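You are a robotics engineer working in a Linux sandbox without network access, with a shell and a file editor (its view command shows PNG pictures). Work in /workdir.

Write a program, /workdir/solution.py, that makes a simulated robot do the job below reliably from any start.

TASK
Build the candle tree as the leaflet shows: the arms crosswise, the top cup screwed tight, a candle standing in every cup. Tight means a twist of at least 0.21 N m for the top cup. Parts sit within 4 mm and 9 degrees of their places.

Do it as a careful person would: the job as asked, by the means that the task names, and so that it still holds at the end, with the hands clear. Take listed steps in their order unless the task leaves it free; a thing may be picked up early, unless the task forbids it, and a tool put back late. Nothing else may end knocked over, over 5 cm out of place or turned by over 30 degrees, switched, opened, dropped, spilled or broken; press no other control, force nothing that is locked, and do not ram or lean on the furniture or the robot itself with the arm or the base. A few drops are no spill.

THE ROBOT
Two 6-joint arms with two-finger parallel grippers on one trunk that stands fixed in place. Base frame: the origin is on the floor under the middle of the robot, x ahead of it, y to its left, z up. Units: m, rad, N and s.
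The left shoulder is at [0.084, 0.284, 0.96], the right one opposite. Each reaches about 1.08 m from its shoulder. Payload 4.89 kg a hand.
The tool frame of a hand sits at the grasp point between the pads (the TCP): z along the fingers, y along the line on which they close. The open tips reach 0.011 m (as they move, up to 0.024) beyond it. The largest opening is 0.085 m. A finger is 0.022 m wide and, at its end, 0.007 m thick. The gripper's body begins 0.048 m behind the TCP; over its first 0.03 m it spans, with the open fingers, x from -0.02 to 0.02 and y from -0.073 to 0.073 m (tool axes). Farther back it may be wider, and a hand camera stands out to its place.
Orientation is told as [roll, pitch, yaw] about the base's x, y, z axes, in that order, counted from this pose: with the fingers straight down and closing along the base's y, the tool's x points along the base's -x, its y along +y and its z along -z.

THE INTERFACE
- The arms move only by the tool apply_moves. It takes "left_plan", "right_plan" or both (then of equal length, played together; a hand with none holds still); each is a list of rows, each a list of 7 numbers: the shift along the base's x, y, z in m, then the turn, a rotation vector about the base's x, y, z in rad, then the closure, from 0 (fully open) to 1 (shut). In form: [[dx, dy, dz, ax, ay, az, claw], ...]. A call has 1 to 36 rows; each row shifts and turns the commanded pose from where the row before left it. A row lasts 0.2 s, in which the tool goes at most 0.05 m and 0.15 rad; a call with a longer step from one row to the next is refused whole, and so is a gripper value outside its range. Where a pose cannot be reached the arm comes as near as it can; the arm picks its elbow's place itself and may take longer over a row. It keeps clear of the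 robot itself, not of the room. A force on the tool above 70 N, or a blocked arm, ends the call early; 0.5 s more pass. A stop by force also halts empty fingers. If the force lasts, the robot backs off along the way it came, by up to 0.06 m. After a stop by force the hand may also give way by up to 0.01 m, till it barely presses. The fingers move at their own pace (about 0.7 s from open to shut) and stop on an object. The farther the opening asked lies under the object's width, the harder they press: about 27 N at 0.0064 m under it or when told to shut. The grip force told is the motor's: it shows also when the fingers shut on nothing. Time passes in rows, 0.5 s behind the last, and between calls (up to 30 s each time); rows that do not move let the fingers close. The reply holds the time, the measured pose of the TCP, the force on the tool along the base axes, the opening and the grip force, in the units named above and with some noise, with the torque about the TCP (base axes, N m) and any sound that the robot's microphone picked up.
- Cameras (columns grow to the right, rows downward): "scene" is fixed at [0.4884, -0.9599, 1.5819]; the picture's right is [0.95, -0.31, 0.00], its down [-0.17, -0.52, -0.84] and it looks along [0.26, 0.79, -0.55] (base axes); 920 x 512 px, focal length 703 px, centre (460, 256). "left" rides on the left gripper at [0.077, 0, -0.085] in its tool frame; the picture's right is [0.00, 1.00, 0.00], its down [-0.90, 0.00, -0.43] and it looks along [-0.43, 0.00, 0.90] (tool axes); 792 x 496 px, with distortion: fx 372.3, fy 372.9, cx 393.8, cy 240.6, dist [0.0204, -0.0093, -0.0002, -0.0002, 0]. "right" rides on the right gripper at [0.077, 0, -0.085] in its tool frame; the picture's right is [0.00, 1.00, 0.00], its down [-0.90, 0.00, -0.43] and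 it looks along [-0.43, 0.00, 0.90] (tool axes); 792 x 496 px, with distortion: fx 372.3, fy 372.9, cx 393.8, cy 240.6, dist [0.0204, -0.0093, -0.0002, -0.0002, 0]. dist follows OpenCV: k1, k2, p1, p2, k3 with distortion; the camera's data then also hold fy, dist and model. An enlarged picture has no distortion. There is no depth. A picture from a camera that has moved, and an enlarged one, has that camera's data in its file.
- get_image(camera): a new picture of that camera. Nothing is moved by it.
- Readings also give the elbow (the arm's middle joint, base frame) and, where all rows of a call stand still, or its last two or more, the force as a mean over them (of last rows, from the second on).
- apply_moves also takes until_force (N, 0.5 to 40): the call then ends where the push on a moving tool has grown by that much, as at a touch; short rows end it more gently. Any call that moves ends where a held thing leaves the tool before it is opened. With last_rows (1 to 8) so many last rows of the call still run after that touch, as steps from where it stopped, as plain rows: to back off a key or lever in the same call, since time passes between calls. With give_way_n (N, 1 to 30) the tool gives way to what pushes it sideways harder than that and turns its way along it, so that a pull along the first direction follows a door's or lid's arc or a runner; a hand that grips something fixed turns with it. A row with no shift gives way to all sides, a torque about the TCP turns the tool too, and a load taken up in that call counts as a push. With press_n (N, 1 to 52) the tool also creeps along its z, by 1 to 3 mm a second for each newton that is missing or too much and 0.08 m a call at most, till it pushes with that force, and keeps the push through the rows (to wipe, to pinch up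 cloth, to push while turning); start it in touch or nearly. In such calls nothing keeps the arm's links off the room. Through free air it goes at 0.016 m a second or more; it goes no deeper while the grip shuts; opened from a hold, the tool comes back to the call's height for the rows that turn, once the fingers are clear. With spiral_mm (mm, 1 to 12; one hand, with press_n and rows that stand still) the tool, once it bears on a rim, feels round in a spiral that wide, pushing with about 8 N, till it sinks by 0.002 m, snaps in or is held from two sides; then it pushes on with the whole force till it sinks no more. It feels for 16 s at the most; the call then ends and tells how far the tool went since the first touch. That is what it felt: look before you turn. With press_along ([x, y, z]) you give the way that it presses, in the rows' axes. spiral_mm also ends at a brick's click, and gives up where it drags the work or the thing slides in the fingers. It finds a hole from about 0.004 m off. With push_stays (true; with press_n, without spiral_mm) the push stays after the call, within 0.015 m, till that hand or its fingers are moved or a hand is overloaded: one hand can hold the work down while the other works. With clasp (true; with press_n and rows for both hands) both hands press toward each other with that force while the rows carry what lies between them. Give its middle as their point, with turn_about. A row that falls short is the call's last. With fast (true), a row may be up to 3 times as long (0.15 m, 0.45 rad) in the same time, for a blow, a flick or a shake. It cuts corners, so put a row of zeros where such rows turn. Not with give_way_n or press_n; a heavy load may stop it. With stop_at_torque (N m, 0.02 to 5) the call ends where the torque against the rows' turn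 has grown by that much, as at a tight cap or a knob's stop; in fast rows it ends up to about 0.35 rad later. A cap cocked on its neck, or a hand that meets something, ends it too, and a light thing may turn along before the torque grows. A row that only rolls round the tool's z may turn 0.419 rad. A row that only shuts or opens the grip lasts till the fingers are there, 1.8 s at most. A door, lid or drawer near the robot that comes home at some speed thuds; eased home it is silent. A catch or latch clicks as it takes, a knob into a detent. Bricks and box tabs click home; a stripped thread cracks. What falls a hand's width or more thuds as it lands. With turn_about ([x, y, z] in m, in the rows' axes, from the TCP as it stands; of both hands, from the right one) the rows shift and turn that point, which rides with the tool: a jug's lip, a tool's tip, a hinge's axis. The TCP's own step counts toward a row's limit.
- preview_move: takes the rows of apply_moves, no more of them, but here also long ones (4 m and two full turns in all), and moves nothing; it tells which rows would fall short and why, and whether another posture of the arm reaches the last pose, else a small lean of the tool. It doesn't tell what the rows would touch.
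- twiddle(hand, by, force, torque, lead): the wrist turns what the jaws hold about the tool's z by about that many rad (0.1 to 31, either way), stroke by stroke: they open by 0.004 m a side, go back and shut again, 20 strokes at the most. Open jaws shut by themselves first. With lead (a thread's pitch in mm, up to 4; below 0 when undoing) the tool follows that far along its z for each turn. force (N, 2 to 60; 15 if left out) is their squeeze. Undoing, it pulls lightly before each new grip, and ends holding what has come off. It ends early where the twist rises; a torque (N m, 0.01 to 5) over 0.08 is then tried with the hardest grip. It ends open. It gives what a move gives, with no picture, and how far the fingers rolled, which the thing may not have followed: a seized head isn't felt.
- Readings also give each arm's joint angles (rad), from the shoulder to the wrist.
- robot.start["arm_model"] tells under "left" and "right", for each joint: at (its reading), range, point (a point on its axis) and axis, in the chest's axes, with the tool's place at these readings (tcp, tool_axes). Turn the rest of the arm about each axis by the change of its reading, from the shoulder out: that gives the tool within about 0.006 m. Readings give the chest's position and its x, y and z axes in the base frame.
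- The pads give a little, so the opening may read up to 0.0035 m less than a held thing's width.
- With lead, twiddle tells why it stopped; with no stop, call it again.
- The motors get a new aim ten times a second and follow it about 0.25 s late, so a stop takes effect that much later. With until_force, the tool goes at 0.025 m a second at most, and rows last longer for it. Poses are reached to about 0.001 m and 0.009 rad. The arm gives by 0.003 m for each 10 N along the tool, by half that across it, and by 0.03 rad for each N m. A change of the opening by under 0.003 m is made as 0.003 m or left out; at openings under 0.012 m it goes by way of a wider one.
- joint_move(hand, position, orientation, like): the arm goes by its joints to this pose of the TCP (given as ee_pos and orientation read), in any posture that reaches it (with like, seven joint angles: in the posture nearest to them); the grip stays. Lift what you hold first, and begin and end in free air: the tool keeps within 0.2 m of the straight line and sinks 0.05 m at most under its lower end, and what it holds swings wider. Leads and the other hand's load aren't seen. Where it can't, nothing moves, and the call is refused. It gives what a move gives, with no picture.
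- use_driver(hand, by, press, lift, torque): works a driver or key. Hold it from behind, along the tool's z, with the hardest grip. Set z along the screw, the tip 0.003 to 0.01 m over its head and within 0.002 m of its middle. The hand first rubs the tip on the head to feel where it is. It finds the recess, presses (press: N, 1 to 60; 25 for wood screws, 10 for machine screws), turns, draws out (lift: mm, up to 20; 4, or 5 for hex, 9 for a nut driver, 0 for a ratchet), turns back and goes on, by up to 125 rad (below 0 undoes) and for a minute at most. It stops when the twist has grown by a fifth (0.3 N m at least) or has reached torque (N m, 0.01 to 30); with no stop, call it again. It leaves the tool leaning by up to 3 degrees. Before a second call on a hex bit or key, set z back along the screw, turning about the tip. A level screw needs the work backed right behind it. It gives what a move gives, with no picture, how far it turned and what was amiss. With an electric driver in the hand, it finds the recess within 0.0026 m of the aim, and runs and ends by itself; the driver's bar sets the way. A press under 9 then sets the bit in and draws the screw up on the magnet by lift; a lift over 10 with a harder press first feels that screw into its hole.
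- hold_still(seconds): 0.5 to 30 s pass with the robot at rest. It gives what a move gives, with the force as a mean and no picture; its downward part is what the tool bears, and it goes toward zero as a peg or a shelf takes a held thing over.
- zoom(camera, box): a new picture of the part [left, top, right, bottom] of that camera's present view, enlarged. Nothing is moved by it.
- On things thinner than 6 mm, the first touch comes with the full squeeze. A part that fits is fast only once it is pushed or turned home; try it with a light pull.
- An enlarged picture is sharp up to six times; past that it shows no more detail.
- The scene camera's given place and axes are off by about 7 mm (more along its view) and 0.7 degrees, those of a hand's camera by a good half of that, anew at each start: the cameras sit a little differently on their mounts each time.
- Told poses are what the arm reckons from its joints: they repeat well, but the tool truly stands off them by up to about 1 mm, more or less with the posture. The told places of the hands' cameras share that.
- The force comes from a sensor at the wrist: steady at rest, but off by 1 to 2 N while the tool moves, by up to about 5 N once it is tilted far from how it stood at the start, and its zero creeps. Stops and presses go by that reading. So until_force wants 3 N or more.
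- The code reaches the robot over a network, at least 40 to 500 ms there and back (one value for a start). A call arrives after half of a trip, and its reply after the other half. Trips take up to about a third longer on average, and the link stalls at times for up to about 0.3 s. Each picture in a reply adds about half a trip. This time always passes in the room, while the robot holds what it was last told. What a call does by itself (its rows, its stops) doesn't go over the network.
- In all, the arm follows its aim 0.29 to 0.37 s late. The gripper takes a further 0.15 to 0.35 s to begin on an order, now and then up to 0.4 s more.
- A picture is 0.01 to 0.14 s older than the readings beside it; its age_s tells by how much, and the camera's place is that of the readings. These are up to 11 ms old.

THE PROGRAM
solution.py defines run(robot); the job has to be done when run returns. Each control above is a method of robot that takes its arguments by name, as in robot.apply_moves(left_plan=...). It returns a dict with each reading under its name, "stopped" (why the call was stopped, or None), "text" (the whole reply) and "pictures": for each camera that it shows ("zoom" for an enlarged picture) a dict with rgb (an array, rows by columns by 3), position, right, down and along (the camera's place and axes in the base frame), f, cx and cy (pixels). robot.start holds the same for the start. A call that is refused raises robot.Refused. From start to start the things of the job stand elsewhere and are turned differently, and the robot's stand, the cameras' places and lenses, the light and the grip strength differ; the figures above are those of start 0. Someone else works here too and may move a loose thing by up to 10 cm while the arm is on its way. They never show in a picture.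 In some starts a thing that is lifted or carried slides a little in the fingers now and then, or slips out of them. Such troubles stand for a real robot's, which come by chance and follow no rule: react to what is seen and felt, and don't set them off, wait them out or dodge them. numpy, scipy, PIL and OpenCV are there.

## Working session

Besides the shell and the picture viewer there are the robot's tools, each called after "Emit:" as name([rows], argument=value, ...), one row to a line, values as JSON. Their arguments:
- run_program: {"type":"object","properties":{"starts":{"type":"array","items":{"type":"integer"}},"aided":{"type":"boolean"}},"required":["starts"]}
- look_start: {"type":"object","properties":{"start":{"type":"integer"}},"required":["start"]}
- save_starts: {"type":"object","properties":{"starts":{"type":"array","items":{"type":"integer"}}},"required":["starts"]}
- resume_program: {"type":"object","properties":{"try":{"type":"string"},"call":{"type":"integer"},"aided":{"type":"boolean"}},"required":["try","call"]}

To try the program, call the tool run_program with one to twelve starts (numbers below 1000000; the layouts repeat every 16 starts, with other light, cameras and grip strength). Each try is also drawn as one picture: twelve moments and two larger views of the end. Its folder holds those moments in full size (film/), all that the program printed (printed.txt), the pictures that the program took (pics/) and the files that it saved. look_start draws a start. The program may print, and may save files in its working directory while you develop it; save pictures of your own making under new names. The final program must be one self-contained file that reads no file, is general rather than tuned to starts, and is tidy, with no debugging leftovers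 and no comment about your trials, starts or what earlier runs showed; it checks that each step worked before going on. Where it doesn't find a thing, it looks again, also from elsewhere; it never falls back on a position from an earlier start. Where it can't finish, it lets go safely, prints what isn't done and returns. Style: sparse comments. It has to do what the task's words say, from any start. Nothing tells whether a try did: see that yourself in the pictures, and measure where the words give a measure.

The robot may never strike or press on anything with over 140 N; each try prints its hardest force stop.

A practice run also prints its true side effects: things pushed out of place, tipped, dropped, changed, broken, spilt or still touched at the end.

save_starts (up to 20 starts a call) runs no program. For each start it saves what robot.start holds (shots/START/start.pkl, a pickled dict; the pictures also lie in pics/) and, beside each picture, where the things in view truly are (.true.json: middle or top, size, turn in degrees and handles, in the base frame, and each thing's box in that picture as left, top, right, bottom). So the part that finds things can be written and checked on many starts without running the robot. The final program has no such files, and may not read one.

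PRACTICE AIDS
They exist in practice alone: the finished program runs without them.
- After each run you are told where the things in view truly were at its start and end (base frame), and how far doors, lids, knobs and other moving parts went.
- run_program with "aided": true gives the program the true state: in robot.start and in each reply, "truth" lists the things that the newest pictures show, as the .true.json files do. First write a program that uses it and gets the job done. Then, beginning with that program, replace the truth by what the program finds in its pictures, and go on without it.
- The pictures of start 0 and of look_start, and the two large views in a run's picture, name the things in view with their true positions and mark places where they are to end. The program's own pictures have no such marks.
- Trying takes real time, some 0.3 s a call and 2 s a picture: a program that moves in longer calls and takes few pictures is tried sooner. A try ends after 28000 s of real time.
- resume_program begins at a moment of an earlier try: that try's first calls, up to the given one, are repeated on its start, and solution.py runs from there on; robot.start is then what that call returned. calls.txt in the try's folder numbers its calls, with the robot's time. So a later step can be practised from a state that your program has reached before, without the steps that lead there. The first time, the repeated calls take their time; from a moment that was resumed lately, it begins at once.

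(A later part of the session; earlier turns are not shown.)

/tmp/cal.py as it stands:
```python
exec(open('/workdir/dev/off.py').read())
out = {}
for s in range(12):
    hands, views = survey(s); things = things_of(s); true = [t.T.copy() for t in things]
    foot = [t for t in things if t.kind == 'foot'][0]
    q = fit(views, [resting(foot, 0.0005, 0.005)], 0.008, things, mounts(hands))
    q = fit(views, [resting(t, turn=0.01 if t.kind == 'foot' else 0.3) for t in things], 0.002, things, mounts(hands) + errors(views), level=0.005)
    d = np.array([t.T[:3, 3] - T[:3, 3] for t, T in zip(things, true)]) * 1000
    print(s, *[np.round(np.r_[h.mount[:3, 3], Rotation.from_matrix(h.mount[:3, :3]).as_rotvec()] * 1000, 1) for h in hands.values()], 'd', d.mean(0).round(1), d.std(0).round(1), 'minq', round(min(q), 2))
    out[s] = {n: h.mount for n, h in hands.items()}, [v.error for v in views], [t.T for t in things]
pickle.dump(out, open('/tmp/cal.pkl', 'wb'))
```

```bash
cd /workdir && cat dev/p3_sight.py dev/p4_fit.py
```

```text
def rim(z, radius, slopes=(90,), x=0.0):
    """Samples of a round edge: place, direction, and two normals that must face the eye for it to show."""
    a = np.linspace(0, 2 * np.pi, int(np.clip(radius * 3000, 12, 90)), endpoint=False)
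    out = np.stack([np.cos(a), np.sin(a), 0 * a], 1)
    normals = [np.cos(s * DEG) * out + np.sin(s * DEG) * Z for s in (slopes[0], slopes[-1])]
    return np.stack([x * X + z * Z + radius * out, np.cross(Z, out), *normals], 1)


def crease(a, b, normals, count=None):
    a, b = np.array(a, float), np.array(b, float)
    count = count or int(np.clip(norm(b - a) / 0.003, 2, 40))
    return np.array([[a + (i + 0.5) / count * (b - a), unit(b - a), normals[0], normals[-1]] for i in range(count)])


def copies(edges, *maps):
    return np.concatenate([np.concatenate(edges) @ np.array(M, float).T for M in maps])


QUARTERS = spin(np.arange(4) * np.pi / 2)[:, :3, :3]


def arm_edges(span):
    border = [(0, 0.014), (0.016, 0.014), (0.028, 0.01), (span - 0.026, 0.01), (span - 0.013, 0.015)]
    side = [crease([*a, z], [*b, z], normals) for a, b in zip(border, border[1:])
            for z, normals in ((ARM_THICK, [Z]), (0, [Y - 0.15 * Z]))]
    hole = [crease([0.0044, -0.0035, ARM_THICK], [0.0044, 0.0035, ARM_THICK], [Z], 5)]
    cups = [rim(CUP_RIM, radius, x=x) for x in (-span, span) for radius in (0.0139, 0.0116)]
    return np.concatenate([copies(side, *(np.diag([i, j, 1]) for i in (1, -1) for j in (1, -1))), copies(hole, *QUARTERS), *cups])


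def rod_edges():
    corners = [crease([0.004, y, 0.04], [0.004, y, SQUARE_TOP], normals, 14)
               for y, side in ((-0.0033, -Y), (0.0033, Y)) for normals in ([X + side, -X], [X, X + side])]
    return copies(corners + [crease([0.004, -0.003, SQUARE_TOP], [0.004, 0.003, SQUARE_TOP], [X + 2 * Z], 8)], *QUARTERS)


SHEET = apply(frame(turn=-27 * DEG * X), np.array([[-0.21, 0, 0], [0.21, 0, 0], [0.21, 0, 0.297], [-0.21, 0, 0.297]]))
EDGES = {
    'foot': np.concatenate([rim(0.0011, 0.0598, (0,)), rim(0.0105, 0.0598, (22, 180)), rim(0.012, 0.0562, (0,)),
                            rim(0.017, 0.056, (50, 180)), rim(ROD_TOP, 0.002), rod_edges()]),
    'bead': np.concatenate([rim(z, radius, slopes) for z, up in ((0, -1), (BEAD_HEIGHT, 1)) for radius, slopes in
                            ((0.0069, [90 * up]), (0.009, [90 * up, 180 + 58 * up]), (0.009, [58 * up, -90 * up]))]),
    'top cup': np.concatenate([rim(TOP_CUP_HEIGHT, 0.0144), rim(TOP_CUP_HEIGHT, 0.0144, (0, -90)), rim(TOP_CUP_HEIGHT, 0.0116),
                               rim(0.002, 0.0156, (0,)), rim(0.002, 0.0156, (-90, 180))]),
    'candle': np.concatenate([rim(0, 0.01, (0,)), rim(0, 0.01, (-90, 180)), rim(0.076, 0.0098, (45, 180))]),
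    'leaflet': np.concatenate([crease(a, b, [Z]) for a, b in zip(SHEET, np.roll(SHEET, 1, 0))]),
    **{kind: arm_edges(span) for kind, span in SPAN.items()},
}
# Smooth round faces, whose outline depends on the viewpoint: x, then height and radius at both ends.
CONES = {
    'foot': [(0, 0.153, 0.003, 0.163, 0.003)],
    'top cup': [(0, 0.002, 0.0158, 0.018, 0.0158), (0, 0.021, 0.0144, 0.034, 0.0144)],
    'candle': [(0, 0.002, 0.01, 0.075, 0.01), (0, 0.077, 0.009, 0.083, 0.002)],
    **{kind: [(x, 0.013, 0.0139, 0.026, 0.0139) for x in (-span, span)] for kind, span in SPAN.items()},
}


def outline(kind, eye):
    """Places and directions of the edges of a part that face an eye, in the part's frame."""
    edges = EDGES[kind]
    found = [edges[(np.einsum('nij,nj->ni', edges[:, 2:], eye - edges[:, 0]) > 0).all(1), :2]]
    for x, low, r_low, high, r_high in CONES.get(kind, []):
        to_eye = eye - [x, 0, low]
        cosine = (r_low + (r_high - r_low) / (high - low) * to_eye[2]) / np.hypot(*to_eye[:2])
        for sign in (1, -1) if abs(cosine) < 0.9 else ():
            out = spin(np.arctan2(to_eye[1], to_eye[0]) + sign * np.arccos(cosine))[:3, 0]
            found.append(crease([x, 0, low] + r_low * out, [x, 0, high] + r_high * out, [Z], int((high - low) / 0.002) + 2)[:, :2])
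    if kind == 'bead':
        to_eye = eye - BEAD_HEIGHT / 2 * Z
        lift = BEAD_RADIUS ** 2 / norm(to_eye)
        ring = rim(lift, np.sqrt(BEAD_RADIUS ** 2 - lift ** 2))[:, :2] @ Rotation.align_vectors([to_eye], [Z])[0].as_matrix().T
        ring = ring[np.abs(ring[:, 0, 2]) < BEAD_HEIGHT / 2 - 0.0005]
        found.append(ring + [BEAD_HEIGHT / 2 * Z, 0 * Z])
    return np.concatenate(found).swapaxes(0, 1)


def camera_pose(picture):
    axes = np.transpose([picture['right'], picture['down'], picture['along']])
    return frame(picture['position'], Rotation.from_matrix(axes).as_rotvec())


class View:
    """One picture, with the camera that took it."""

    def __init__(self, picture, hand):
        self.hand, self.tool = hand, hand.T
        self.told = camera_pose(picture)
        self.error = np.eye(4)  # of the arm's reckoning in this posture
        self.focal = np.array([picture['f'], picture.get('fy', picture['f'])])
        self.centre = np.array([picture['cx'], picture['cy']]) - 0.5
        self.distortion = picture.get('dist', np.zeros(5))
        self.rgb = np.array(picture['rgb'], np.uint8)
        balls = finger_balls(hand.gap)
        self.finger_balls = apply(self.tool, balls[:, :3]), balls[:, 3]
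        self.load = hand.held.solids() if hand.held else []

    @property
    def T(self):
        return self.told @ self.hand.mount @ self.error

    @property
    def eye(self):
        return self.T[:3, 3]

    def project(self, points):
        """Pixels of points; those that are far out of view get a pixel outside the picture."""
        T = self.T
        local = (points - T[:3, 3]) @ T[:3, :3]
        depth = np.maximum(local[..., 2], 1e-3)
        x, y = np.clip(local[..., 0] / depth, -2, 2), np.clip(local[..., 1] / depth, -2, 2)
        k1, k2, p1, p2, k3 = self.distortion
        rr = np.minimum(x * x + y * y, 2.2)
        radial = 1 + rr * (k1 + rr * (k2 + rr * k3))
        bent = [x * radial + 2 * p1 * x * y + p2 * (rr + 2 * x * x), y * radial + 2 * p2 * x * y + p1 * (rr + 2 * y * y)]
        return (np.stack(bent, -1) * self.focal + self.centre).astype(np.float32)

    def sample(self, points, how=cv2.INTER_LINEAR):
        return np.float32(cv2.remap(self.rgb, self.project(points), None, how, borderMode=cv2.BORDER_REPLICATE))

    def sees(self, points, solids=(), margin=4):
        pixels = self.project(points)
        seen = ((pixels > margin) & (pixels < np.array(self.rgb.shape[1::-1]) - margin)).all(1)
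        rays, lengths = unit(self.eye - points), norm(self.eye - points, axis=1)
        centres, radii = self.finger_balls
        offsets = centres - points[:, None]
        along = np.clip(np.einsum('nkj,nj->nk', offsets, rays), 0, lengths[:, None])
        seen &= (norm(offsets - along[..., None] * rays[:, None], axis=2) > radii + 0.0005).all(1)
        if seen.any() and solids:
            steps = np.minimum(np.arange(0.003, 0.25, 0.004), lengths[seen, None])
            seen[seen] = distance_to(solids, points[seen, None] + steps[..., None] * rays[seen, None], 0.0).min(1) > -0.0005
        return seen

    def tints(self):
        """Redness, yellowness and brightness of each pixel."""
        logs = np.log(cv2.GaussianBlur(np.float32(self.rgb), (0, 0), 1) + 10)
        return np.dstack([logs[..., 0] - logs[..., 1], logs[..., 1] - logs[..., 2], logs[..., 2]])

    def colours(self):
        """The same, against the table's colour in this picture."""
        tints = self.tints()
        samples = tints[::3, ::3].reshape(-1, 3)
        wood = samples[(np.abs(samples - self.hand.wood) < [0.12, 0.2, 0.5]).all(1)]
        return np.float16(tints - (np.median(wood, 0) if len(wood) > 500 else self.hand.wood))

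    def uncovered(self, things):
        """Mask of the pixels that show neither the fingers nor one of the things."""
        mask = np.ones(self.rgb.shape[:2], np.uint8)
        centres, radii = self.finger_balls
        for pixel, radius in zip(self.project(centres), (radii + 0.002) * self.focal[0] / norm(centres - self.eye, axis=1)):
            cv2.circle(mask, pixel.astype(int).tolist(), int(1.3 * radius), 0, -1)
        ring = spin(np.arange(12) * np.pi / 6 + np.pi / 12)[:, :3, 0]
        for T, size in solids_of(things):
            flat = np.sign(ring) * size[:3] + (size[3] + 0.003) * ring
            corners = apply(T, np.vstack([flat + sign * (size[2] + 0.002) * Z for sign in (1, -1)]))
            corners = corners[(corners - self.eye) @ self.T[:3, 2] > 0.01]
            if len(corners) > 2:
                cv2.fillConvexPoly(mask, cv2.convexHull(self.project(corners).astype(np.int32)), 0)
        return mask

    def edges(self, kind, T, solids, reach):
        """For the visible outline of a part: the colour steps found across it, within reach."""
        points, directions = outline(kind, apply(inv(T), self.eye[None])[0])
        points, directions = apply(T, points), directions @ T[:3, :3].T
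        normals = np.cross(directions, unit(points - self.eye))
        keep = self.sees(points, solids) & (norm(normals, axis=1) > 0.15)
        if keep.sum() < 8:
            return None
        points, normals = points[keep], unit(normals[keep])
        pixel = (points - self.eye) @ self.T[:3, 2] / self.focal[0]
        step = np.maximum(0.6 * pixel, reach / 30)
        half = int(reach / np.median(step)) + 7
        across = step[:, None] * np.arange(-half, half + 1)
        lines = points[:, None] + across[..., None] * normals[:, None]
        along = (2 * step[:, None] * np.cross(normals, unit(points - self.eye)))[:, None]
        colours = sum(self.sample(lines + k * along) for k in (-1, 0, 1)) / 3
        change = colours[:, 3:] - colours[:, :-3]
        relative = change / ((colours[:, 3:] + colours[:, :-3]) / 2 + 20)
        shade = relative.mean(2)
        strength = np.sqrt(shade ** 2 + 6 * ((relative - shade[..., None]) ** 2).sum(2))
        size = norm(change, axis=2) + 1e-6
        before, here, after = size[:, :-2], size[:, 1:-1], size[:, 2:]
        peak = (here >= before) & (here > after)
        shift = np.where(peak, (after - before) / np.maximum(2 * (2 * here - before - after), 1e-6), 0)
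        strength = peak * strength[:, 1:-1] ** 2
        return points, normals, pixel, across[:, 2:-3] + (0.5 + shift) * step[:, None], strength / (strength + 0.2 ** 2)


def rod_turn(views, foot):
    """The turn of the square rod, from where its long edges show in enlarged views."""
    across, turns = np.arange(-140, 141) * 0.00005, np.arange(90) * DEG
    corners = apply(spin(turns[:, None] + np.arange(4) * np.pi / 2), np.array([[0.004, -0.0033, 0], [0.004, 0.0033, 0]])).reshape(90, 8, 3)
    score = np.zeros(90)
    for view in views:
        to_eye = (view.eye - foot.T[:3, 3]) * [1, 1, 0]
        side = np.cross(Z, unit(to_eye))
        points = foot.T[:3, 3] + across[:, None] * side + np.linspace(0.06, 0.137, 64)[:, None, None] * Z
        strip = view.sample(points, cv2.INTER_CUBIC).reshape(4, 16, -1, 3).mean(1)
        steps = np.sqrt(norm(np.gradient(cv2.GaussianBlur(strip, (7, 1), 1.5), axis=1), axis=2)).mean(0)
        for i, near in enumerate(corners @ unit(to_eye)):
            at = corners[i] @ side / (1 - near / norm(to_eye))
            ends = [at.argmin(), at.argmax()]
            shown = at[near >= np.interp(at, at[ends], near[ends]) - 1e-9]
            pattern = np.exp(-0.5 * ((across[12:-12, None] - shown) / 0.00012) ** 2).max(1)
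            score[i] += np.correlate(steps - np.median(steps), unit(pattern)).max()
    return turns[score.argmax()]


def twist(points, normals, T):
    """How a small shift and turn of frame T, in its own axes, moves points along their normals."""
    return np.hstack([normals @ T[:3, :3], np.cross(points - T[:3, 3], normals) @ T[:3, :3]])


def spread(shift, turn):
    return np.r_[np.broadcast_to(shift, 3), np.broadcast_to(turn, 3)].astype(float)


class Unknown:
    """A pose to be fitted; it may depart from its first value by about sigma, along the axes of a frame."""

    def __init__(self, owner, key, axes, sigma):
        self.owner, self.key, self.axes, self.sigma = owner, key, axes, sigma
        self.first, self.change = getattr(owner, key), np.zeros(6)
        self.local = self.first @ inv(owner.T) @ axes if key == 'place' else axes

    def move(self, change):
        self.change = self.change + change
        setattr(self.owner, self.key, self.local @ frame(self.change[:3], self.change[3:]) @ inv(self.local) @ self.first)


def resting(thing, shift=0.01, turn=0.3, height=0.0003, tilt=0.001):
    return Unknown(thing, 'place', frame(thing.middle), spread([shift, shift, height], [tilt, tilt, turn]))


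def fit(views, parts, reach, others=(), shared=(), level=None):
    """Moves the unknowns till the parts' outlines lie on edges; returns each part's share of matched outline."""
    unknowns = [*parts, *shared]
    at = {id(u.owner): slice(6 * i, 6 * i + 6) for i, u in enumerate(unknowns)}
    prior = np.diag(np.concatenate([u.sigma for u in unknowns]) ** 2)
    if level:
        heights = np.arange(len(parts)) * 6 + 2
        prior[np.ix_(heights, heights)] += level ** 2
    stiffness = inv(prior)
    things = {*others, *(u.owner for u in parts)}
    for window in (reach, reach / 3, 0):
        rows = []
        for part, view in itertools.product(parts, views):
            thing = part.owner
            solids = solids_of(things - {thing}) + view.load * (thing.base is not view.hand)
            found = view.edges(thing.kind, thing.T, solids, 2 * window + 0.0006)
            if found:
                points, normals, pixel, offsets, strength = found
                J = np.zeros((len(points), len(prior)))
                for carrier in parts:
                    if carries(carrier.owner, thing):
                        J[:, at[id(carrier.owner)]] = twist(points, normals, carrier.axes @ frame(carrier.change[:3]))
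                for owner in (view, view.hand):
                    if id(owner) in at:
                        J[:, at[id(owner)]] = -twist(points, normals, view.T)
                rows.append((thing, view, J, np.hypot(0.6 * pixel, 0.0002), offsets, strength))
        so_far, step = np.concatenate([u.change for u in unknowns]), np.zeros(len(prior))
        for width in np.geomspace(1, 0.25, 7) * window:
            A, b = stiffness.copy(), -stiffness @ so_far
            support = {part.owner: [] for part in parts}
            for thing, view, J, noise, offsets, strength in rows:
                miss = offsets - (J @ step)[:, None]
                weights = strength * np.exp(-0.5 * miss ** 2 / (noise ** 2 + width ** 2)[:, None])
                total = weights.sum(1) + 1e-9
                trust = total / (total + 0.15) / (4 * noise ** 2 + width ** 2)
                A += J.T @ (trust[:, None] * J)
                b += J.T @ (trust * (weights * offsets).sum(1) / total)
                support[thing].append(total / (total + 0.15))
            step = np.linalg.solve(A, b)
        for u in unknowns:
            u.move(step[at[id(u.owner)]])
    return [np.concatenate(shares).sum() / (sum(map(len, shares)) + 10) if shares else 0.0 for shares in support.values()]
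```

```bash
cd /workdir && cat dev/p5_find.py dev/p6_plan.py
```

```text
SEEN, FOUND = 0.5, 0.6  # share of its outline that must lie on edges: for a part where it is expected, and elsewhere
IN_RACK = frame(RACK_FLOOR * Z)


def ramp(value, low, high):
    return np.clip((value - low) / (high - low), 0, 1)


def likeness(kind, colours):
    """How much each pixel looks like the stuff that a thing is made of."""
    red, yellow, bright = np.moveaxis(np.float32(colours), -1, 0)
    if kind == 'leaflet':
        return ramp(-yellow, 0.2, 0.3) * ramp(bright, 0, 0.3)
    if kind == 'candle':
        return ramp(yellow, 0.15, 0.35) * ramp(-red, -0.17, -0.07)
    brass = ramp(yellow, 0.35, 0.65) * ramp(red, 0.08, 0.2)
    paint = ramp(red - yellow, 0.35, 0.6)
    return brass if kind == 'top cup' else paint if kind == 'foot' else np.maximum(paint, brass)


def marks(kind):
    """Points within a thing, and how far beside them its surroundings begin."""
    if kind == 'leaflet':
        return np.array([x * X + s * (SHEET[2] - SHEET[1]) for x in np.linspace(-0.2, 0.2, 9) for s in (0.04, 0.3, 0.55)]), 0.025
    if kind in SPAN:
        return np.array([[x, y, 0.01] for x in np.linspace(-1, 1, 13) * (SPAN[kind] + 0.006) for y in (-0.005, 0.005)]), 0.018
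    if kind == 'candle':
        return np.array([[x, 0, z] for z in (0.026, 0.042, 0.058, 0.072) for x in (-0.003, 0.003)]), 0.02
    height, radius = (0.018, 0.044) if kind == 'foot' else (0.016, 0.009)
    return rim(height, radius)[::3, 0], 0.016 + radius / 4


def rests(kind):
    """The ways in which a part can rest on the table, upright first."""
    if kind in ('foot', 'leaflet'):
        return [np.eye(4)]
    if kind in SPAN:
        return [np.eye(4), frame(CUP_RIM * Z, np.pi * X), frame([0, ARM_THICK / 2, 0.015], np.pi / 2 * X)]
    lying = frame([-HEIGHT[kind] / 2, 0, WIDTH[kind] / 2], np.pi / 2 * Y)
    return [np.eye(4), lying] + [frame(HEIGHT[kind] * Z, np.pi * X)] * (kind == 'top cup')


class Map:
    """What some views show over the table, seen from above, leaving out the known things."""

    def __init__(self, views, known, table, cell):
        self.views, self.cell = views, cell
        xs, ys = (np.arange(low - 0.01, high + 0.01, cell) for low, high in zip(table.low, table.high))
        self.grid = np.stack(np.broadcast_arrays(xs[:, None], ys, 0.0), -1)
        self.masks = [view.uncovered(known) for view in views]
        self.solids = solids_of(known)

    def votes(self, kind, heights):
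        """Mean likeness at some heights, and whether any view shows the place."""
        total = np.zeros((len(heights), *self.grid.shape[:2], 2), np.float32)
        for view, mask in zip(self.views, self.masks):
            layers = np.dstack([likeness(kind, view.colours) * mask, mask])
            for level, height in zip(total, heights):
                level += cv2.remap(layers, view.project(self.grid + height * Z), None, cv2.INTER_LINEAR)
        return total[..., 0] / np.maximum(total[..., 1], 1e-3), np.minimum(total[..., 1], 1)

    def slopes(self, height):
        """Mean rise in brightness along x and along y."""
        total = 0
        for view, mask in zip(self.views, self.masks):
            bright = np.where(mask, view.colours @ np.float32([1 / 3, 2 / 3, 1]), np.nan)
            slope = np.gradient(cv2.remap(bright, view.project(self.grid + height * Z), None, cv2.INTER_LINEAR, borderValue=np.nan))
            total = total + np.array([np.nan_to_num(slope), np.isfinite(slope)])
        return total[0] / np.maximum(total[1], 1)

    def bead_scores(self, height):
        """Beads are nearly as pale as the table, so they are told by their sharp round outline."""
        centres, total = self.grid + height * Z, 0
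        for view, mask in zip(self.views, self.masks):
            pale = view.colours @ np.float32([-2, -2, 1])
            dy, dx = np.gradient(cv2.GaussianBlur(pale, (0, 0), 0.8) - cv2.GaussianBlur(pale, (0, 0), 3))
            rays = unit(centres - view.eye)
            right = unit(np.cross(view.T[:3, 1], rays))
            middle, u, v = (view.project(centres + BEAD_RADIUS * d) for d in (0, right, np.cross(rays, right)))
            for c, s in spin(np.arange(16) * np.pi / 8)[:, :2, 0].astype(np.float32):
                step = cv2.dilate(ramp(-c * dx - s * dy, 0.015, 0.05), np.ones((4, 4)))
                total = total + cv2.remap(np.dstack([step * mask, mask]), middle + c * (u - middle) + s * (v - middle), None, cv2.INTER_LINEAR)
        return total[..., 0] / (total[..., 1] + 6) * (distance_to(self.solids, centres) > 0.012)

    def colour_scores(self, kind, rest):
        """Likeness within a thing less that around it, at the best turn for each place."""
        inside, reach = marks(kind)
        inside = apply(rest, inside)
        around = (inside[:, None] + reach * spin(np.arange(8) * np.pi / 4)[:, :3, 0]).reshape(-1, 3)
        around = around[distance_to(Thing(kind, rest).solids(), around) > 0.005]
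        points, n = np.vstack([inside, around[::len(around) // 40 + 1]]), len(inside)
        heights, layer = np.unique(np.round(points[:, 2] / 0.004), return_inverse=True)
        votes, seen = self.votes(kind, heights * 0.004)
        cells = np.argwhere(cv2.blur(votes[layer[norm(inside[:, :2], axis=1).argmin()]], (7, 7)) > 0.25)
        turns = np.arange(1 if kind in WIDTH and abs(rest[2, 2]) > 0.9 else 72) * 5 * DEG
        scores = []
        for offsets in apply(spin(turns), points):
            at = np.clip(cells[:, None] + np.round(offsets[:, :2] / self.cell).astype(int), 0, np.array(votes.shape[1:]) - 1)
            weight = seen[layer, at[..., 0], at[..., 1]]
            value = weight * votes[layer, at[..., 0], at[..., 1]]
            scores.append(value[:, :n].sum(1) / np.maximum(weight[:, :n].sum(1), 0.7 * n)
                          - (value[:, n:].sum(1) + 1) / (weight[:, n:].sum(1) + 2))
        best = np.zeros((2, *votes.shape[1:]))
        best[:, cells[:, 0], cells[:, 1]] = np.max(scores, 0), turns[np.argmax(scores, 0)]
        return best

    def matches(self, kind, rest, count):
        """Poses that may suit a thing which rests as given (its height included), the likeliest first."""
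        if kind == 'bead':
            score, turn = self.bead_scores(Thing(kind, rest).middle[2]), np.zeros(self.grid.shape[:2])
        else:
            score, turn = self.colour_scores(kind, rest)
        extra_turns = spin(np.arange(8 if kind == 'bead' and lean(rest) > 1 else 1) * np.pi / 8)
        for _ in range(count):
            best = np.unravel_index(score.argmax(), score.shape)
            if score[best] > 0.15:
                yield from frame(self.grid[best], turn[best] * Z) @ extra_turns @ rest
            score[norm(self.grid - self.grid[best], axis=2) < max(0.02, 5 * self.cell)] = 0


class Table:
    def __init__(self):
        self.height = 0.75
        self.low, self.high = np.array([0.4, -0.8]), np.array([1.3, 0.9])

    def find_edges(self, views, foot):
        """The front edge and the ends are the sharpest drops in brightness around the foot."""
        plan = Map(views, [foot], Table(), 0.005)
        xs, ys = plan.grid[:, 0, 0], plan.grid[0, :, 1]
        along_x, along_y = plan.slopes(self.height)
        front = xs[(np.median(along_x[:, np.abs(ys) < 0.45], 1) * (xs < foot.T[0, 3] - 0.02)).argmax()]
        rise = np.median(along_y[np.abs(xs - front - 0.2) < 0.15], 0)
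        self.low = np.array([front, ys[(rise * (ys < foot.T[1, 3])).argmax()]])
        self.high[1] = ys[(rise * (ys > foot.T[1, 3])).argmin()]

    def margin(self, T):
        return np.minimum(T[..., :2, 3] - self.low, self.high - T[..., :2, 3]).min(-1)


def find(kind, views, known, table, ways, count=1):
    """The best-fitting things of a kind that the views show besides the known ones."""
    plan = Map(views, known, table, 0.008 if kind == 'leaflet' else 0.0025)
    found = []
    for rest in ways:
        for T in plan.matches(kind, raised(rest, table.height), 2 * count + 3):
            thing = Thing(kind, T)
            rack = [Thing('rack', frame([*T[:2, 3], table.height]))] * (rest is IN_RACK)
            found.append((fit(views, [resting(thing, turn=0.5)], 1.6 * plan.cell, known + rack)[0], thing))
    found.sort(key=lambda pair: -pair[0])
    things = []
    for support, thing in found:
        if support > (0.4 if kind == 'leaflet' else FOUND) and all(norm(thing.middle - other.middle) > 0.018 for other in things):
            things.append(thing)
    note('find', kind, [(round(q, 2), t.middle.round(3), round(lean(t.T) / DEG)) for q, t in found if t in things[max(count - 2, 0):count]], 'rest', [(round(q, 2), t.middle.round(3), round(lean(t.T) / DEG), any(norm(t.middle - o.middle) < 0.018 for o in things[:count])) for q, t in found if t not in things[:count] and all(norm(t.middle - o.middle) > 0.018 or abs(lean(t.T) - lean(o.T)) > 1 for o in things[:count])][:2])  #dev
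    return things[:count]


def symmetries(kind):
    """Turns of a part that make no difference."""
    count = 2 if kind in SPAN else 4 if kind == 'foot' else 24
    turns = spin(np.arange(count) * 2 * np.pi / count)
    return np.concatenate([turns, turns @ frame(BEAD_HEIGHT * Z, np.pi * X)]) if kind == 'bead' else turns


def alike(T, kind):
    turns = symmetries(kind)
    return T @ turns[turns[:, 2, 2] > 0]


def grips(thing, to_table):
    """Ways to hold a thing: a cost, the thing's pose in the tool's frame, and its width between the pads."""
    kind, lying = thing.kind, bool(abs(thing.T[2, 2]) < 0.5)

    def grip(x, height, tilt, yaw=0.0, width=WIDTH.get(kind), above=0.0015, cost=0.0):
        stands = [(height, abs(tilt))] + [(width / 2, 90 - abs(tilt))] * lying
        depth = max(0.0235 - (z - above - 0.008 * np.sin(t * DEG)) / np.cos(t * DEG) for z, t in stands)
        tool = pointing([x, 0, height], yaw, tilt * DEG) @ frame([-0.004 * np.sin(tilt * DEG), 0, -max(depth, 0.008)])
        return cost + 0.0002 * abs(tilt), inv(tool), width

    height = 0.062 if kind == 'candle' else 0.014
    if kind == 'foot':
        return [grip(0, 0.12, tilt) for tilt in (0, 15, 30)]
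    if kind in SPAN:
        neck = min(0.044, SPAN[kind] - 0.028)
        ways = [grip(0, 0.008, tilt, width=0.028) for tilt in (0, 12, 22, 30, -12, -22)]
        ways += [grip(x, 0.008, tilt, width=0.022, cost=0.007) for tilt in (0, 15, 30) for x in (neck, -neck)]
        return ways + [grip(SPAN[kind], 0.016, tilt, yaw * np.pi / 6, 0.028, cost=0.012)
                       for tilt in (0, 30) for yaw in range(12) if to_table]
    if lying:
        return [grip(0, height, tilt) for tilt in (45, -45, 55, -55, 65, -65)]
    if kind == 'top cup':
        return [grip(0, 0.016, tilt, above=0.004) for tilt in ((0, 12, 24, 36) if to_table else (0,))]
    return [grip(0, height, tilt) for tilt in (0, 12, 24, 30, 36, 42)]


def rate(hand, poses, rise, gap, solids, table):
    """Scores of tool poses that are come to from straight above; below zero where they won't do."""
    score = np.full(len(poses), -1.0)
    ways = raised(poses[:, None], np.linspace(0, max(rise, HOVER), int(rise / 0.025) + 4))
    spare, roll = (a.reshape(ways.shape[:2]) for a in hand.posture(ways.reshape(-1, 4, 4))[:2])
    usable = (spare.min(1) > 0) & (np.abs(poses[:, 2, 1]) < 0.3) & (poses[:, 2, 2] < -0.3)
    if usable.any():
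        fingers, body = (a.reshape(usable.sum(), -1).min(1) for a in
                         hand.room(ways[usable].reshape(-1, 4, 4), finger_balls(gap), solids, table.height))
        worth = (0.01 + np.minimum(body, 0.012) + 3 * np.minimum(fingers, 0.005) + np.minimum(spare[usable].min(1), 0.02) / 2
                 + 0.001 * (np.pi - np.abs(roll[usable, 0])))
        score[usable] = np.where((fingers > 0.001) & (body > 0.003), worth, -1)
    return score


def best_pose(hand, poses, grip, width, rise, solids, table):
    """Of the poses that a thing may have, the one best for this grip: score, pose and opening of the fingers."""
    best = -1, None, None
    for extra, cost in ((0.02, 0), (0.013, 0.004), (0.008, 0.01)):
        if best[0] < AMPLE - cost:
            scores = rate(hand, poses @ inv(grip), rise, width + extra, solids, table) - cost
            if scores.max() > max(best[0], 0):
                best = scores.max(), poses[scores.argmax()], width + extra
    return best


@dataclasses.dataclass
class Transfer:
    score: float
    hand: Hand
    thing: Thing
    grip: np.ndarray
    width: float
    source: np.ndarray  # the thing's pose, turned as it is to be gripped
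    opening: float
    spot: np.ndarray = None  # where it goes, if that is a place on the table


def plan(hands, thing, goals, rise, things, table, to_table=False):
    """The best way for one hand to take a thing and set it down in one of the goal poses, or None."""
    solids = solids_of(other for other in things if other is not thing)
    best = Transfer(0, *[None] * 6)
    for (cost, grip, width), hand in itertools.product(sorted(grips(thing, to_table), key=lambda way: way[0]), hands):
        if best.score < AMPLE - cost:
            score, source, opening = best_pose(hand, thing.T @ symmetries(thing.kind), grip, width, HOVER, solids, table)
            if score - cost > best.score:
                score = min(score, best_pose(hand, goals, grip, width, rise, solids, table)[0]) - cost
                if score > best.score:
                    best = Transfer(score, hand, thing, grip, width, source, opening)
    return best if best.hand else None


def free_spots(hands, thing, things, table):
    """Upright poses for a thing on the table, with room around it and in easy reach, the best first."""
    xs, ys = (np.arange(low, high, 0.03) for low, high in zip(table.low, table.high))
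    turns = np.arange(6 if thing.kind in SPAN else 1) * np.pi / 6
    spots = np.array([frame([x, y, table.height]) @ spin(turn) for x in xs for y in ys for turn in turns])
    balls = part_balls(thing.kind)
    points = apply(spots, balls[:, :3])
    solids = solids_of(other for other in things if other is not thing)
    room = np.minimum(*(distance_to(solids, points + height * Z, 0.12) - balls[:, 3] for height in (0, 0.08))).min(1)
    reach = np.max([norm(spots[:, :2, 3] - hand.shoulder[:2], axis=1) for hand in hands], 0)
    merit = room - 0.1 * flat_distance(spots, thing.T) - np.maximum(reach - 0.86, 0)
    merit[(room < 0.02) | (table.margin(frame(points)).min(1) < 0.05)] = -np.inf
    while merit.max() > -np.inf:
        spot = spots[merit.argmax()]
        yield spot
        merit[(flat_distance(spots, spot) < 0.05) & (spots[:, 0, 0] == spot[0, 0])] = -np.inf


def relay(hands, thing, goals, rise, things, table):
    """A transfer to a spot on the table from which the thing can be brought to its goal (if it has one), or None."""
    others = [other for other in things if other is not thing]
    for spot in itertools.islice(free_spots(hands, thing, things, table), 12):
        transfer = plan(hands, thing, alike(spot, thing.kind), HOVER, things, table, to_table=True)
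        onward = transfer if goals is None else transfer and plan(hands, Thing(thing.kind, spot), goals, rise, others, table)
        if onward:
            return dataclasses.replace(transfer, score=min(transfer.score, onward.score), spot=spot)
    return None


def choose(hands, kind, goal, rise, things, table):
    """The best transfer that brings a loose thing of this kind to the goal or nearer to it, or None."""
    loose = sorted((t for t in things if t.kind == kind and t.base is None), key=lambda t: flat_distance(t.T, goal))
    best = None
    for way, enough in ((plan, 0.025), (relay, 0)):
        for thing in loose:
            option = way(hands, thing, alike(goal, kind), rise, things, table)
            if option and (best is None or option.score > best.score + 0.001):
                best = option
            if best and best.score > AMPLE - 0.004:
                break
        if best and best.score > enough:
            break
    return best


@dataclasses.dataclass
class Step:
    kind: str
    on: str
    place: np.ndarray
    rise: float  # how far above its place the part is clear of rod or cup


def leaflet_steps(quarter):
    steps, height = [], DOME
    for kind in STACK:
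        place = spin((quarter + (kind == 'medium arm')) * np.pi / 2) @ frame(height * Z)
        steps.append(Step(kind, 'foot', place, ROD_TOP + 0.008 - height))
        height += HEIGHT[kind]
    steps += [Step('candle', arm, frame([x, 0, ARM_THICK]), 0.023) for arm, span in SPAN.items() for x in (span, -span)]
    return steps + [Step('candle', 'top cup', frame(TOP_CUP_FLOOR * Z), 0.023)]


def first(kind, things):
    return next((thing for thing in things if thing.kind == kind), None)


def clearance(kind, T, things):
    balls = part_balls(kind)
    return (distance_to(solids_of(things), apply(T, balls[:, :3])) - balls[:, 3]).min(-1)


def in_the_way(site, things):
    return [t for t in things if t.kind in STACK and t.base is None and clearance('foot', site, [t]) < 0.02]


def set_aside(hands, thing, site, things, table):
    """A transfer that takes a thing away from where the foot is to go, or None."""
    return relay(hands, thing, None, 0, things + [Thing('foot', site)], table)


def rehearse(hands, site, quarter, things, table, least):
    """The score of the hardest step if the tree is built at this site; gives up once it falls to the least."""
    things = [Thing(t.kind, t.T) for t in things]
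    foot, worst = first('foot', things), 1
    if flat_distance(site, foot.T) > 0.01:
        for thing in in_the_way(site, things):
            transfer = set_aside(hands, thing, site, things, table)
            if transfer is None:
                return -1
            thing.put(transfer.spot)
        if not plan(hands, foot, alike(site, 'foot'), HOVER, things, table):
            return -1
        foot.put(site)
    for step in leaflet_steps(quarter):
        base = first(step.on, things)
        goal = base.T @ step.place
        transfer = choose(hands, step.kind, goal, step.rise, things, table)
        trace(step.kind, transfer)  #dev
        if transfer is None or transfer.score <= least:
            return -1
        transfer.thing.put(goal, base)
        if clearance(step.kind, goal, [t for t in things if not carries(foot, t)]) < 0.012:
            return -1
        worst = min(worst, transfer.score)
    return worst


def choose_site(hands, foot, things, table):
    """Where the foot should stand, as near as may be to where it is, and along which of its axes the long arm goes."""
    shifts = np.array([[x, y, 0] for x in np.arange(-8, 9) for y in np.arange(-8, 9)]) * 0.025
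    sites, moved = frame(shifts) @ foot.T, shifts.any(1)
    cost = moved * (0.008 + 0.03 * norm(shifts, axis=1) + [0.003 * len(in_the_way(site, things)) for site in sites])
    reach = np.min([norm(sites[:, :2, 3] - hand.shoulder[:2], axis=1) for hand in hands], 0)
    room = clearance('foot', sites, [t for t in things if t.kind not in ('foot', *STACK)])
    usable = (reach < 0.875) & (~moved | (room > 0.03) & (table.margin(sites) > 0.09))
    best = 0, foot.T, 0
    for i, quarter in itertools.product([i for i in np.argsort(cost) if usable[i]][:40], (0, 1)):
        if best[0] > AMPLE - 0.009 - cost[i]:
            break
        score = rehearse(hands, sites[i], quarter, things, table, best[0] + cost[i]) - cost[i]
        if score > best[0]:
            best = score, sites[i], quarter
    return best[1:]
```

```bash
cd /workdir && cat dev/replay.py dev/cal.py /tmp/t4.py /tmp/t1.py; cat solution.py | tail -60; ls runs | tail -30; df -h /workdir | tail -1
```

```text
import glob, json, os, pickle, sys, resource, time
import numpy as np, cv2
class End(BaseException): pass
def replies(run):
    f = open(f'{run}/replies.pkl', 'rb'); out = []
    while True:
        try: out.append(pickle.load(f))
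        except EOFError: break
    files = iter([p for p in sorted(glob.glob(f'{run}/pics/*.png'), key=lambda p: int(os.path.basename(p).split('_')[0])) if not os.path.basename(p).startswith('000')])
    for i, r in enumerate(out):
        for k, p in r['pictures'].items():
            p['path'] = f'{run}/pics/000_{k}.png' if i == 0 else next(files)
            assert p['path'].endswith(k + '.png'), (i, k, p['path'])
    return out
def filled(r):
    return {**r, 'pictures': {k: {**p, 'rgb': cv2.imread(p['path'])[..., ::-1].copy()} for k, p in r['pictures'].items()}}
class Replay:
    class Refused(Exception): pass
    def __init__(s, run, stop=10 ** 9):
        s.all, s.n, s.stop = replies(run), 0, stop
        s.names = [l.split()[-1] for l in open(f'{run}/calls.txt') if l[0].isdigit()]
        s.start = filled(s.all[0])
    def __getattr__(s, control):
        def call(**o):
            s.n += 1
            if s.n >= min(len(s.all), s.stop + 1) or s.names[s.n - 1] != control: raise End(s.n, control)
            return filled(s.all[s.n])
        return call
def module(path=None):
    os.environ.setdefault('DEVLOG', '/tmp/replay.log')
    g = {}
    if path: exec(compile(open(path).read(), path, 'exec'), g)
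    else:
        for f in sorted(glob.glob('/workdir/dev/p[1-8]_*.py')): exec(compile(open(f).read(), f, 'exec'), g)
    return g
def peak(): return resource.getrusage(resource.RUSAGE_SELF).ru_maxrss // 1024
if __name__ == '__main__':
    run = sys.argv[1]
    g = module(f'{run}/solution.py' if 'old' in sys.argv else None)
    print('imports', peak())
    try: g['run'](Replay(run, int(sys.argv[2])))
    except End as e: print('end', e)
    print('peak MB', peak(), 'cpu', time.process_time())
import sys; sys.path.insert(0,'/workdir/dev')
from replay import *
G = module(); globals().update({k: v for k, v in G.items() if not k.startswith('__') and k != 'run'})
class Got(BaseException): pass
def cached(run):
    """job and views right after the mount calibration"""
    path = f'/tmp/cal_{os.path.basename(run)}.pkl'
    rob = Replay(run); job = Job(rob); box = {}
    def stop(views): box['v'] = views; raise Got
    job.find_missing = stop
    try: job.work()
    except Got: pass
    del job.find_missing
    return job, box['v'], rob
def true_things(rob):
    out = {}
    for r in rob.all[:rob.n + 1]:
        for t in r.get('truth') or []: out[t['name'], tuple(t['centre'])] = t
    return list(out.values())
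exec(open('/workdir/dev/cal.py').read())
for run in sys.argv[1:]:
    t0=time.process_time(); out=[]
    G['note']=lambda *a: out.append(a)
    rob = Replay(run); job = Job(rob)
    def stop(): raise Got
    job.site_foot = stop
    try: job.work()
    except Got: pass
    except End as e: print('END', e)
    print('==', run, 'cpu', round(time.process_time()-t0), 'peak', peak(), job.table.height.round(4), job.table.low, job.table.high, 'missing', job.missing())
    for a in out:
        if a[0]=='find': print('  ', a[1], [(q,l) for q,p,l in a[2]], '|', [(q,l,'same') if s else (q,l,p[:2]) for q,p,l,s in a[4]])
import sys; sys.path.insert(0,'/workdir/dev')
from replay import *
run, picks = sys.argv[1], [int(a) for a in sys.argv[2:]]
g = module(f'{run}/solution.py'); globals().update({k: v for k, v in g.items() if not k.startswith('__') and k != 'run'})
rob = Replay(run, max(picks)); ims = []
old = Job.sight_held
def hook(self, hand, view):
    old(self, hand, view)
    if rob.n in picks:
        t = hand.held; out = 500
        c = view.project(t.middle[None])[0]; r = 0.026 * view.focal[0] / ((t.middle - view.eye) @ view.T[:3, 2]); sc = out / (2 * r)
        M = np.array([[sc, 0, out / 2 - sc * c[0]], [0, sc, out / 2 - sc * c[1]]])
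        im = cv2.warpAffine(np.clip(view.rgb * 1.3, 0, 255).astype(np.uint8)[..., ::-1], M, (out, out), flags=cv2.INTER_CUBIC); raw = im.copy()
        e = view.edges(t.kind, t.T, [], 0.001)
        for u in view.project(e[0]) * sc + M[:, 2]: cv2.circle(im, tuple(np.round(u * 8).astype(int)), 12, (0, 255, 0), -1, cv2.LINE_AA, 3)
        ims.append(np.vstack([raw, im]))
Job.sight_held = hook
try: g['run'](rob)
except End: pass
cv2.imwrite('/tmp/m.png', np.hstack(ims))
import numpy as np
np.set_printoptions(precision=4, suppress=True, linewidth=250)
def run(robot):
    h = 'right' if robot.start['right_finger_gap'] < 0.034 else 'left'
    def go(rows, **o):
        r = robot.apply_moves(**{h + '_plan': [[*x, 0, 0, 0, 1.0] for x in rows]}, **o)
        if o: print(' ', r['time'], o, np.array(r[h + '_ee_pos']), r[h + '_orientation'], r[h + '_force'], [l[:400].replace('the force on the tool changed by as much as was asked; the commanded pose now lies on the row\'s line, as far along as the tool got', 'F') for l in r['text'].split('\n') if not l.startswith(('time', 'left', 'right', 'chest'))])
        return np.array(r[h + '_ee_pos'])
    def truth():
        r = robot.get_image(camera=h)
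        print('   ', [(t['name'][:4], t['centre'], t['yaw'], t['tilt']) for t in r['truth'] if 'foot' in t['name'] or 'beesw' in t['name'] and np.linalg.norm(np.array(t['centre'])[:2] - p0[:2]) < 0.03])
    p0 = np.array(robot.start[h + '_ee_pos']); bottom = p0[2] - 0.026
    def back(p, off):
        p = go([[0, 0, (p0[2] - p[2]) / 8]] * 8)
        return go([(p0 + off - p).tolist()] + [[0, 0, 0]] * 3)
    p = p0
    for off in ([0, 0, 0], [0.003, 0, 0], [-0.003, 0, 0], [0, -0.002, 0], [0, 0.006, 0]):
        print(off)
        p = back(p, np.array(off)); truth()
        for i in range(3):
            n = int((p[2] - bottom) / 0.003) + 1
            p = go([[0, 0, (bottom - p[2]) / n]] * n, until_force=4) if i == 0 else go([[0, 0, 0]] * 2, press_n=5, spiral_mm=4, press_along=[0, 0, -1]) 
            if p[2] < bottom + 0.005: break
        truth()
    back(p, np.zeros(3))
011_start0
011_start1
011_start10
011_start11
011_start2
011_start3
011_start4
011_start5
011_start6
011_start7
011_start8
011_start9
012_start9
013_start9
014_start16
014_start17
014_start18
014_start19
014_start20
014_start21
014_start22
014_start23
014_start24
014_start26
014_start28
014_start29
015_start24
016_start19
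017_start24
018_start18
/dev/vda        252G  2.6G   79G   4% /
```

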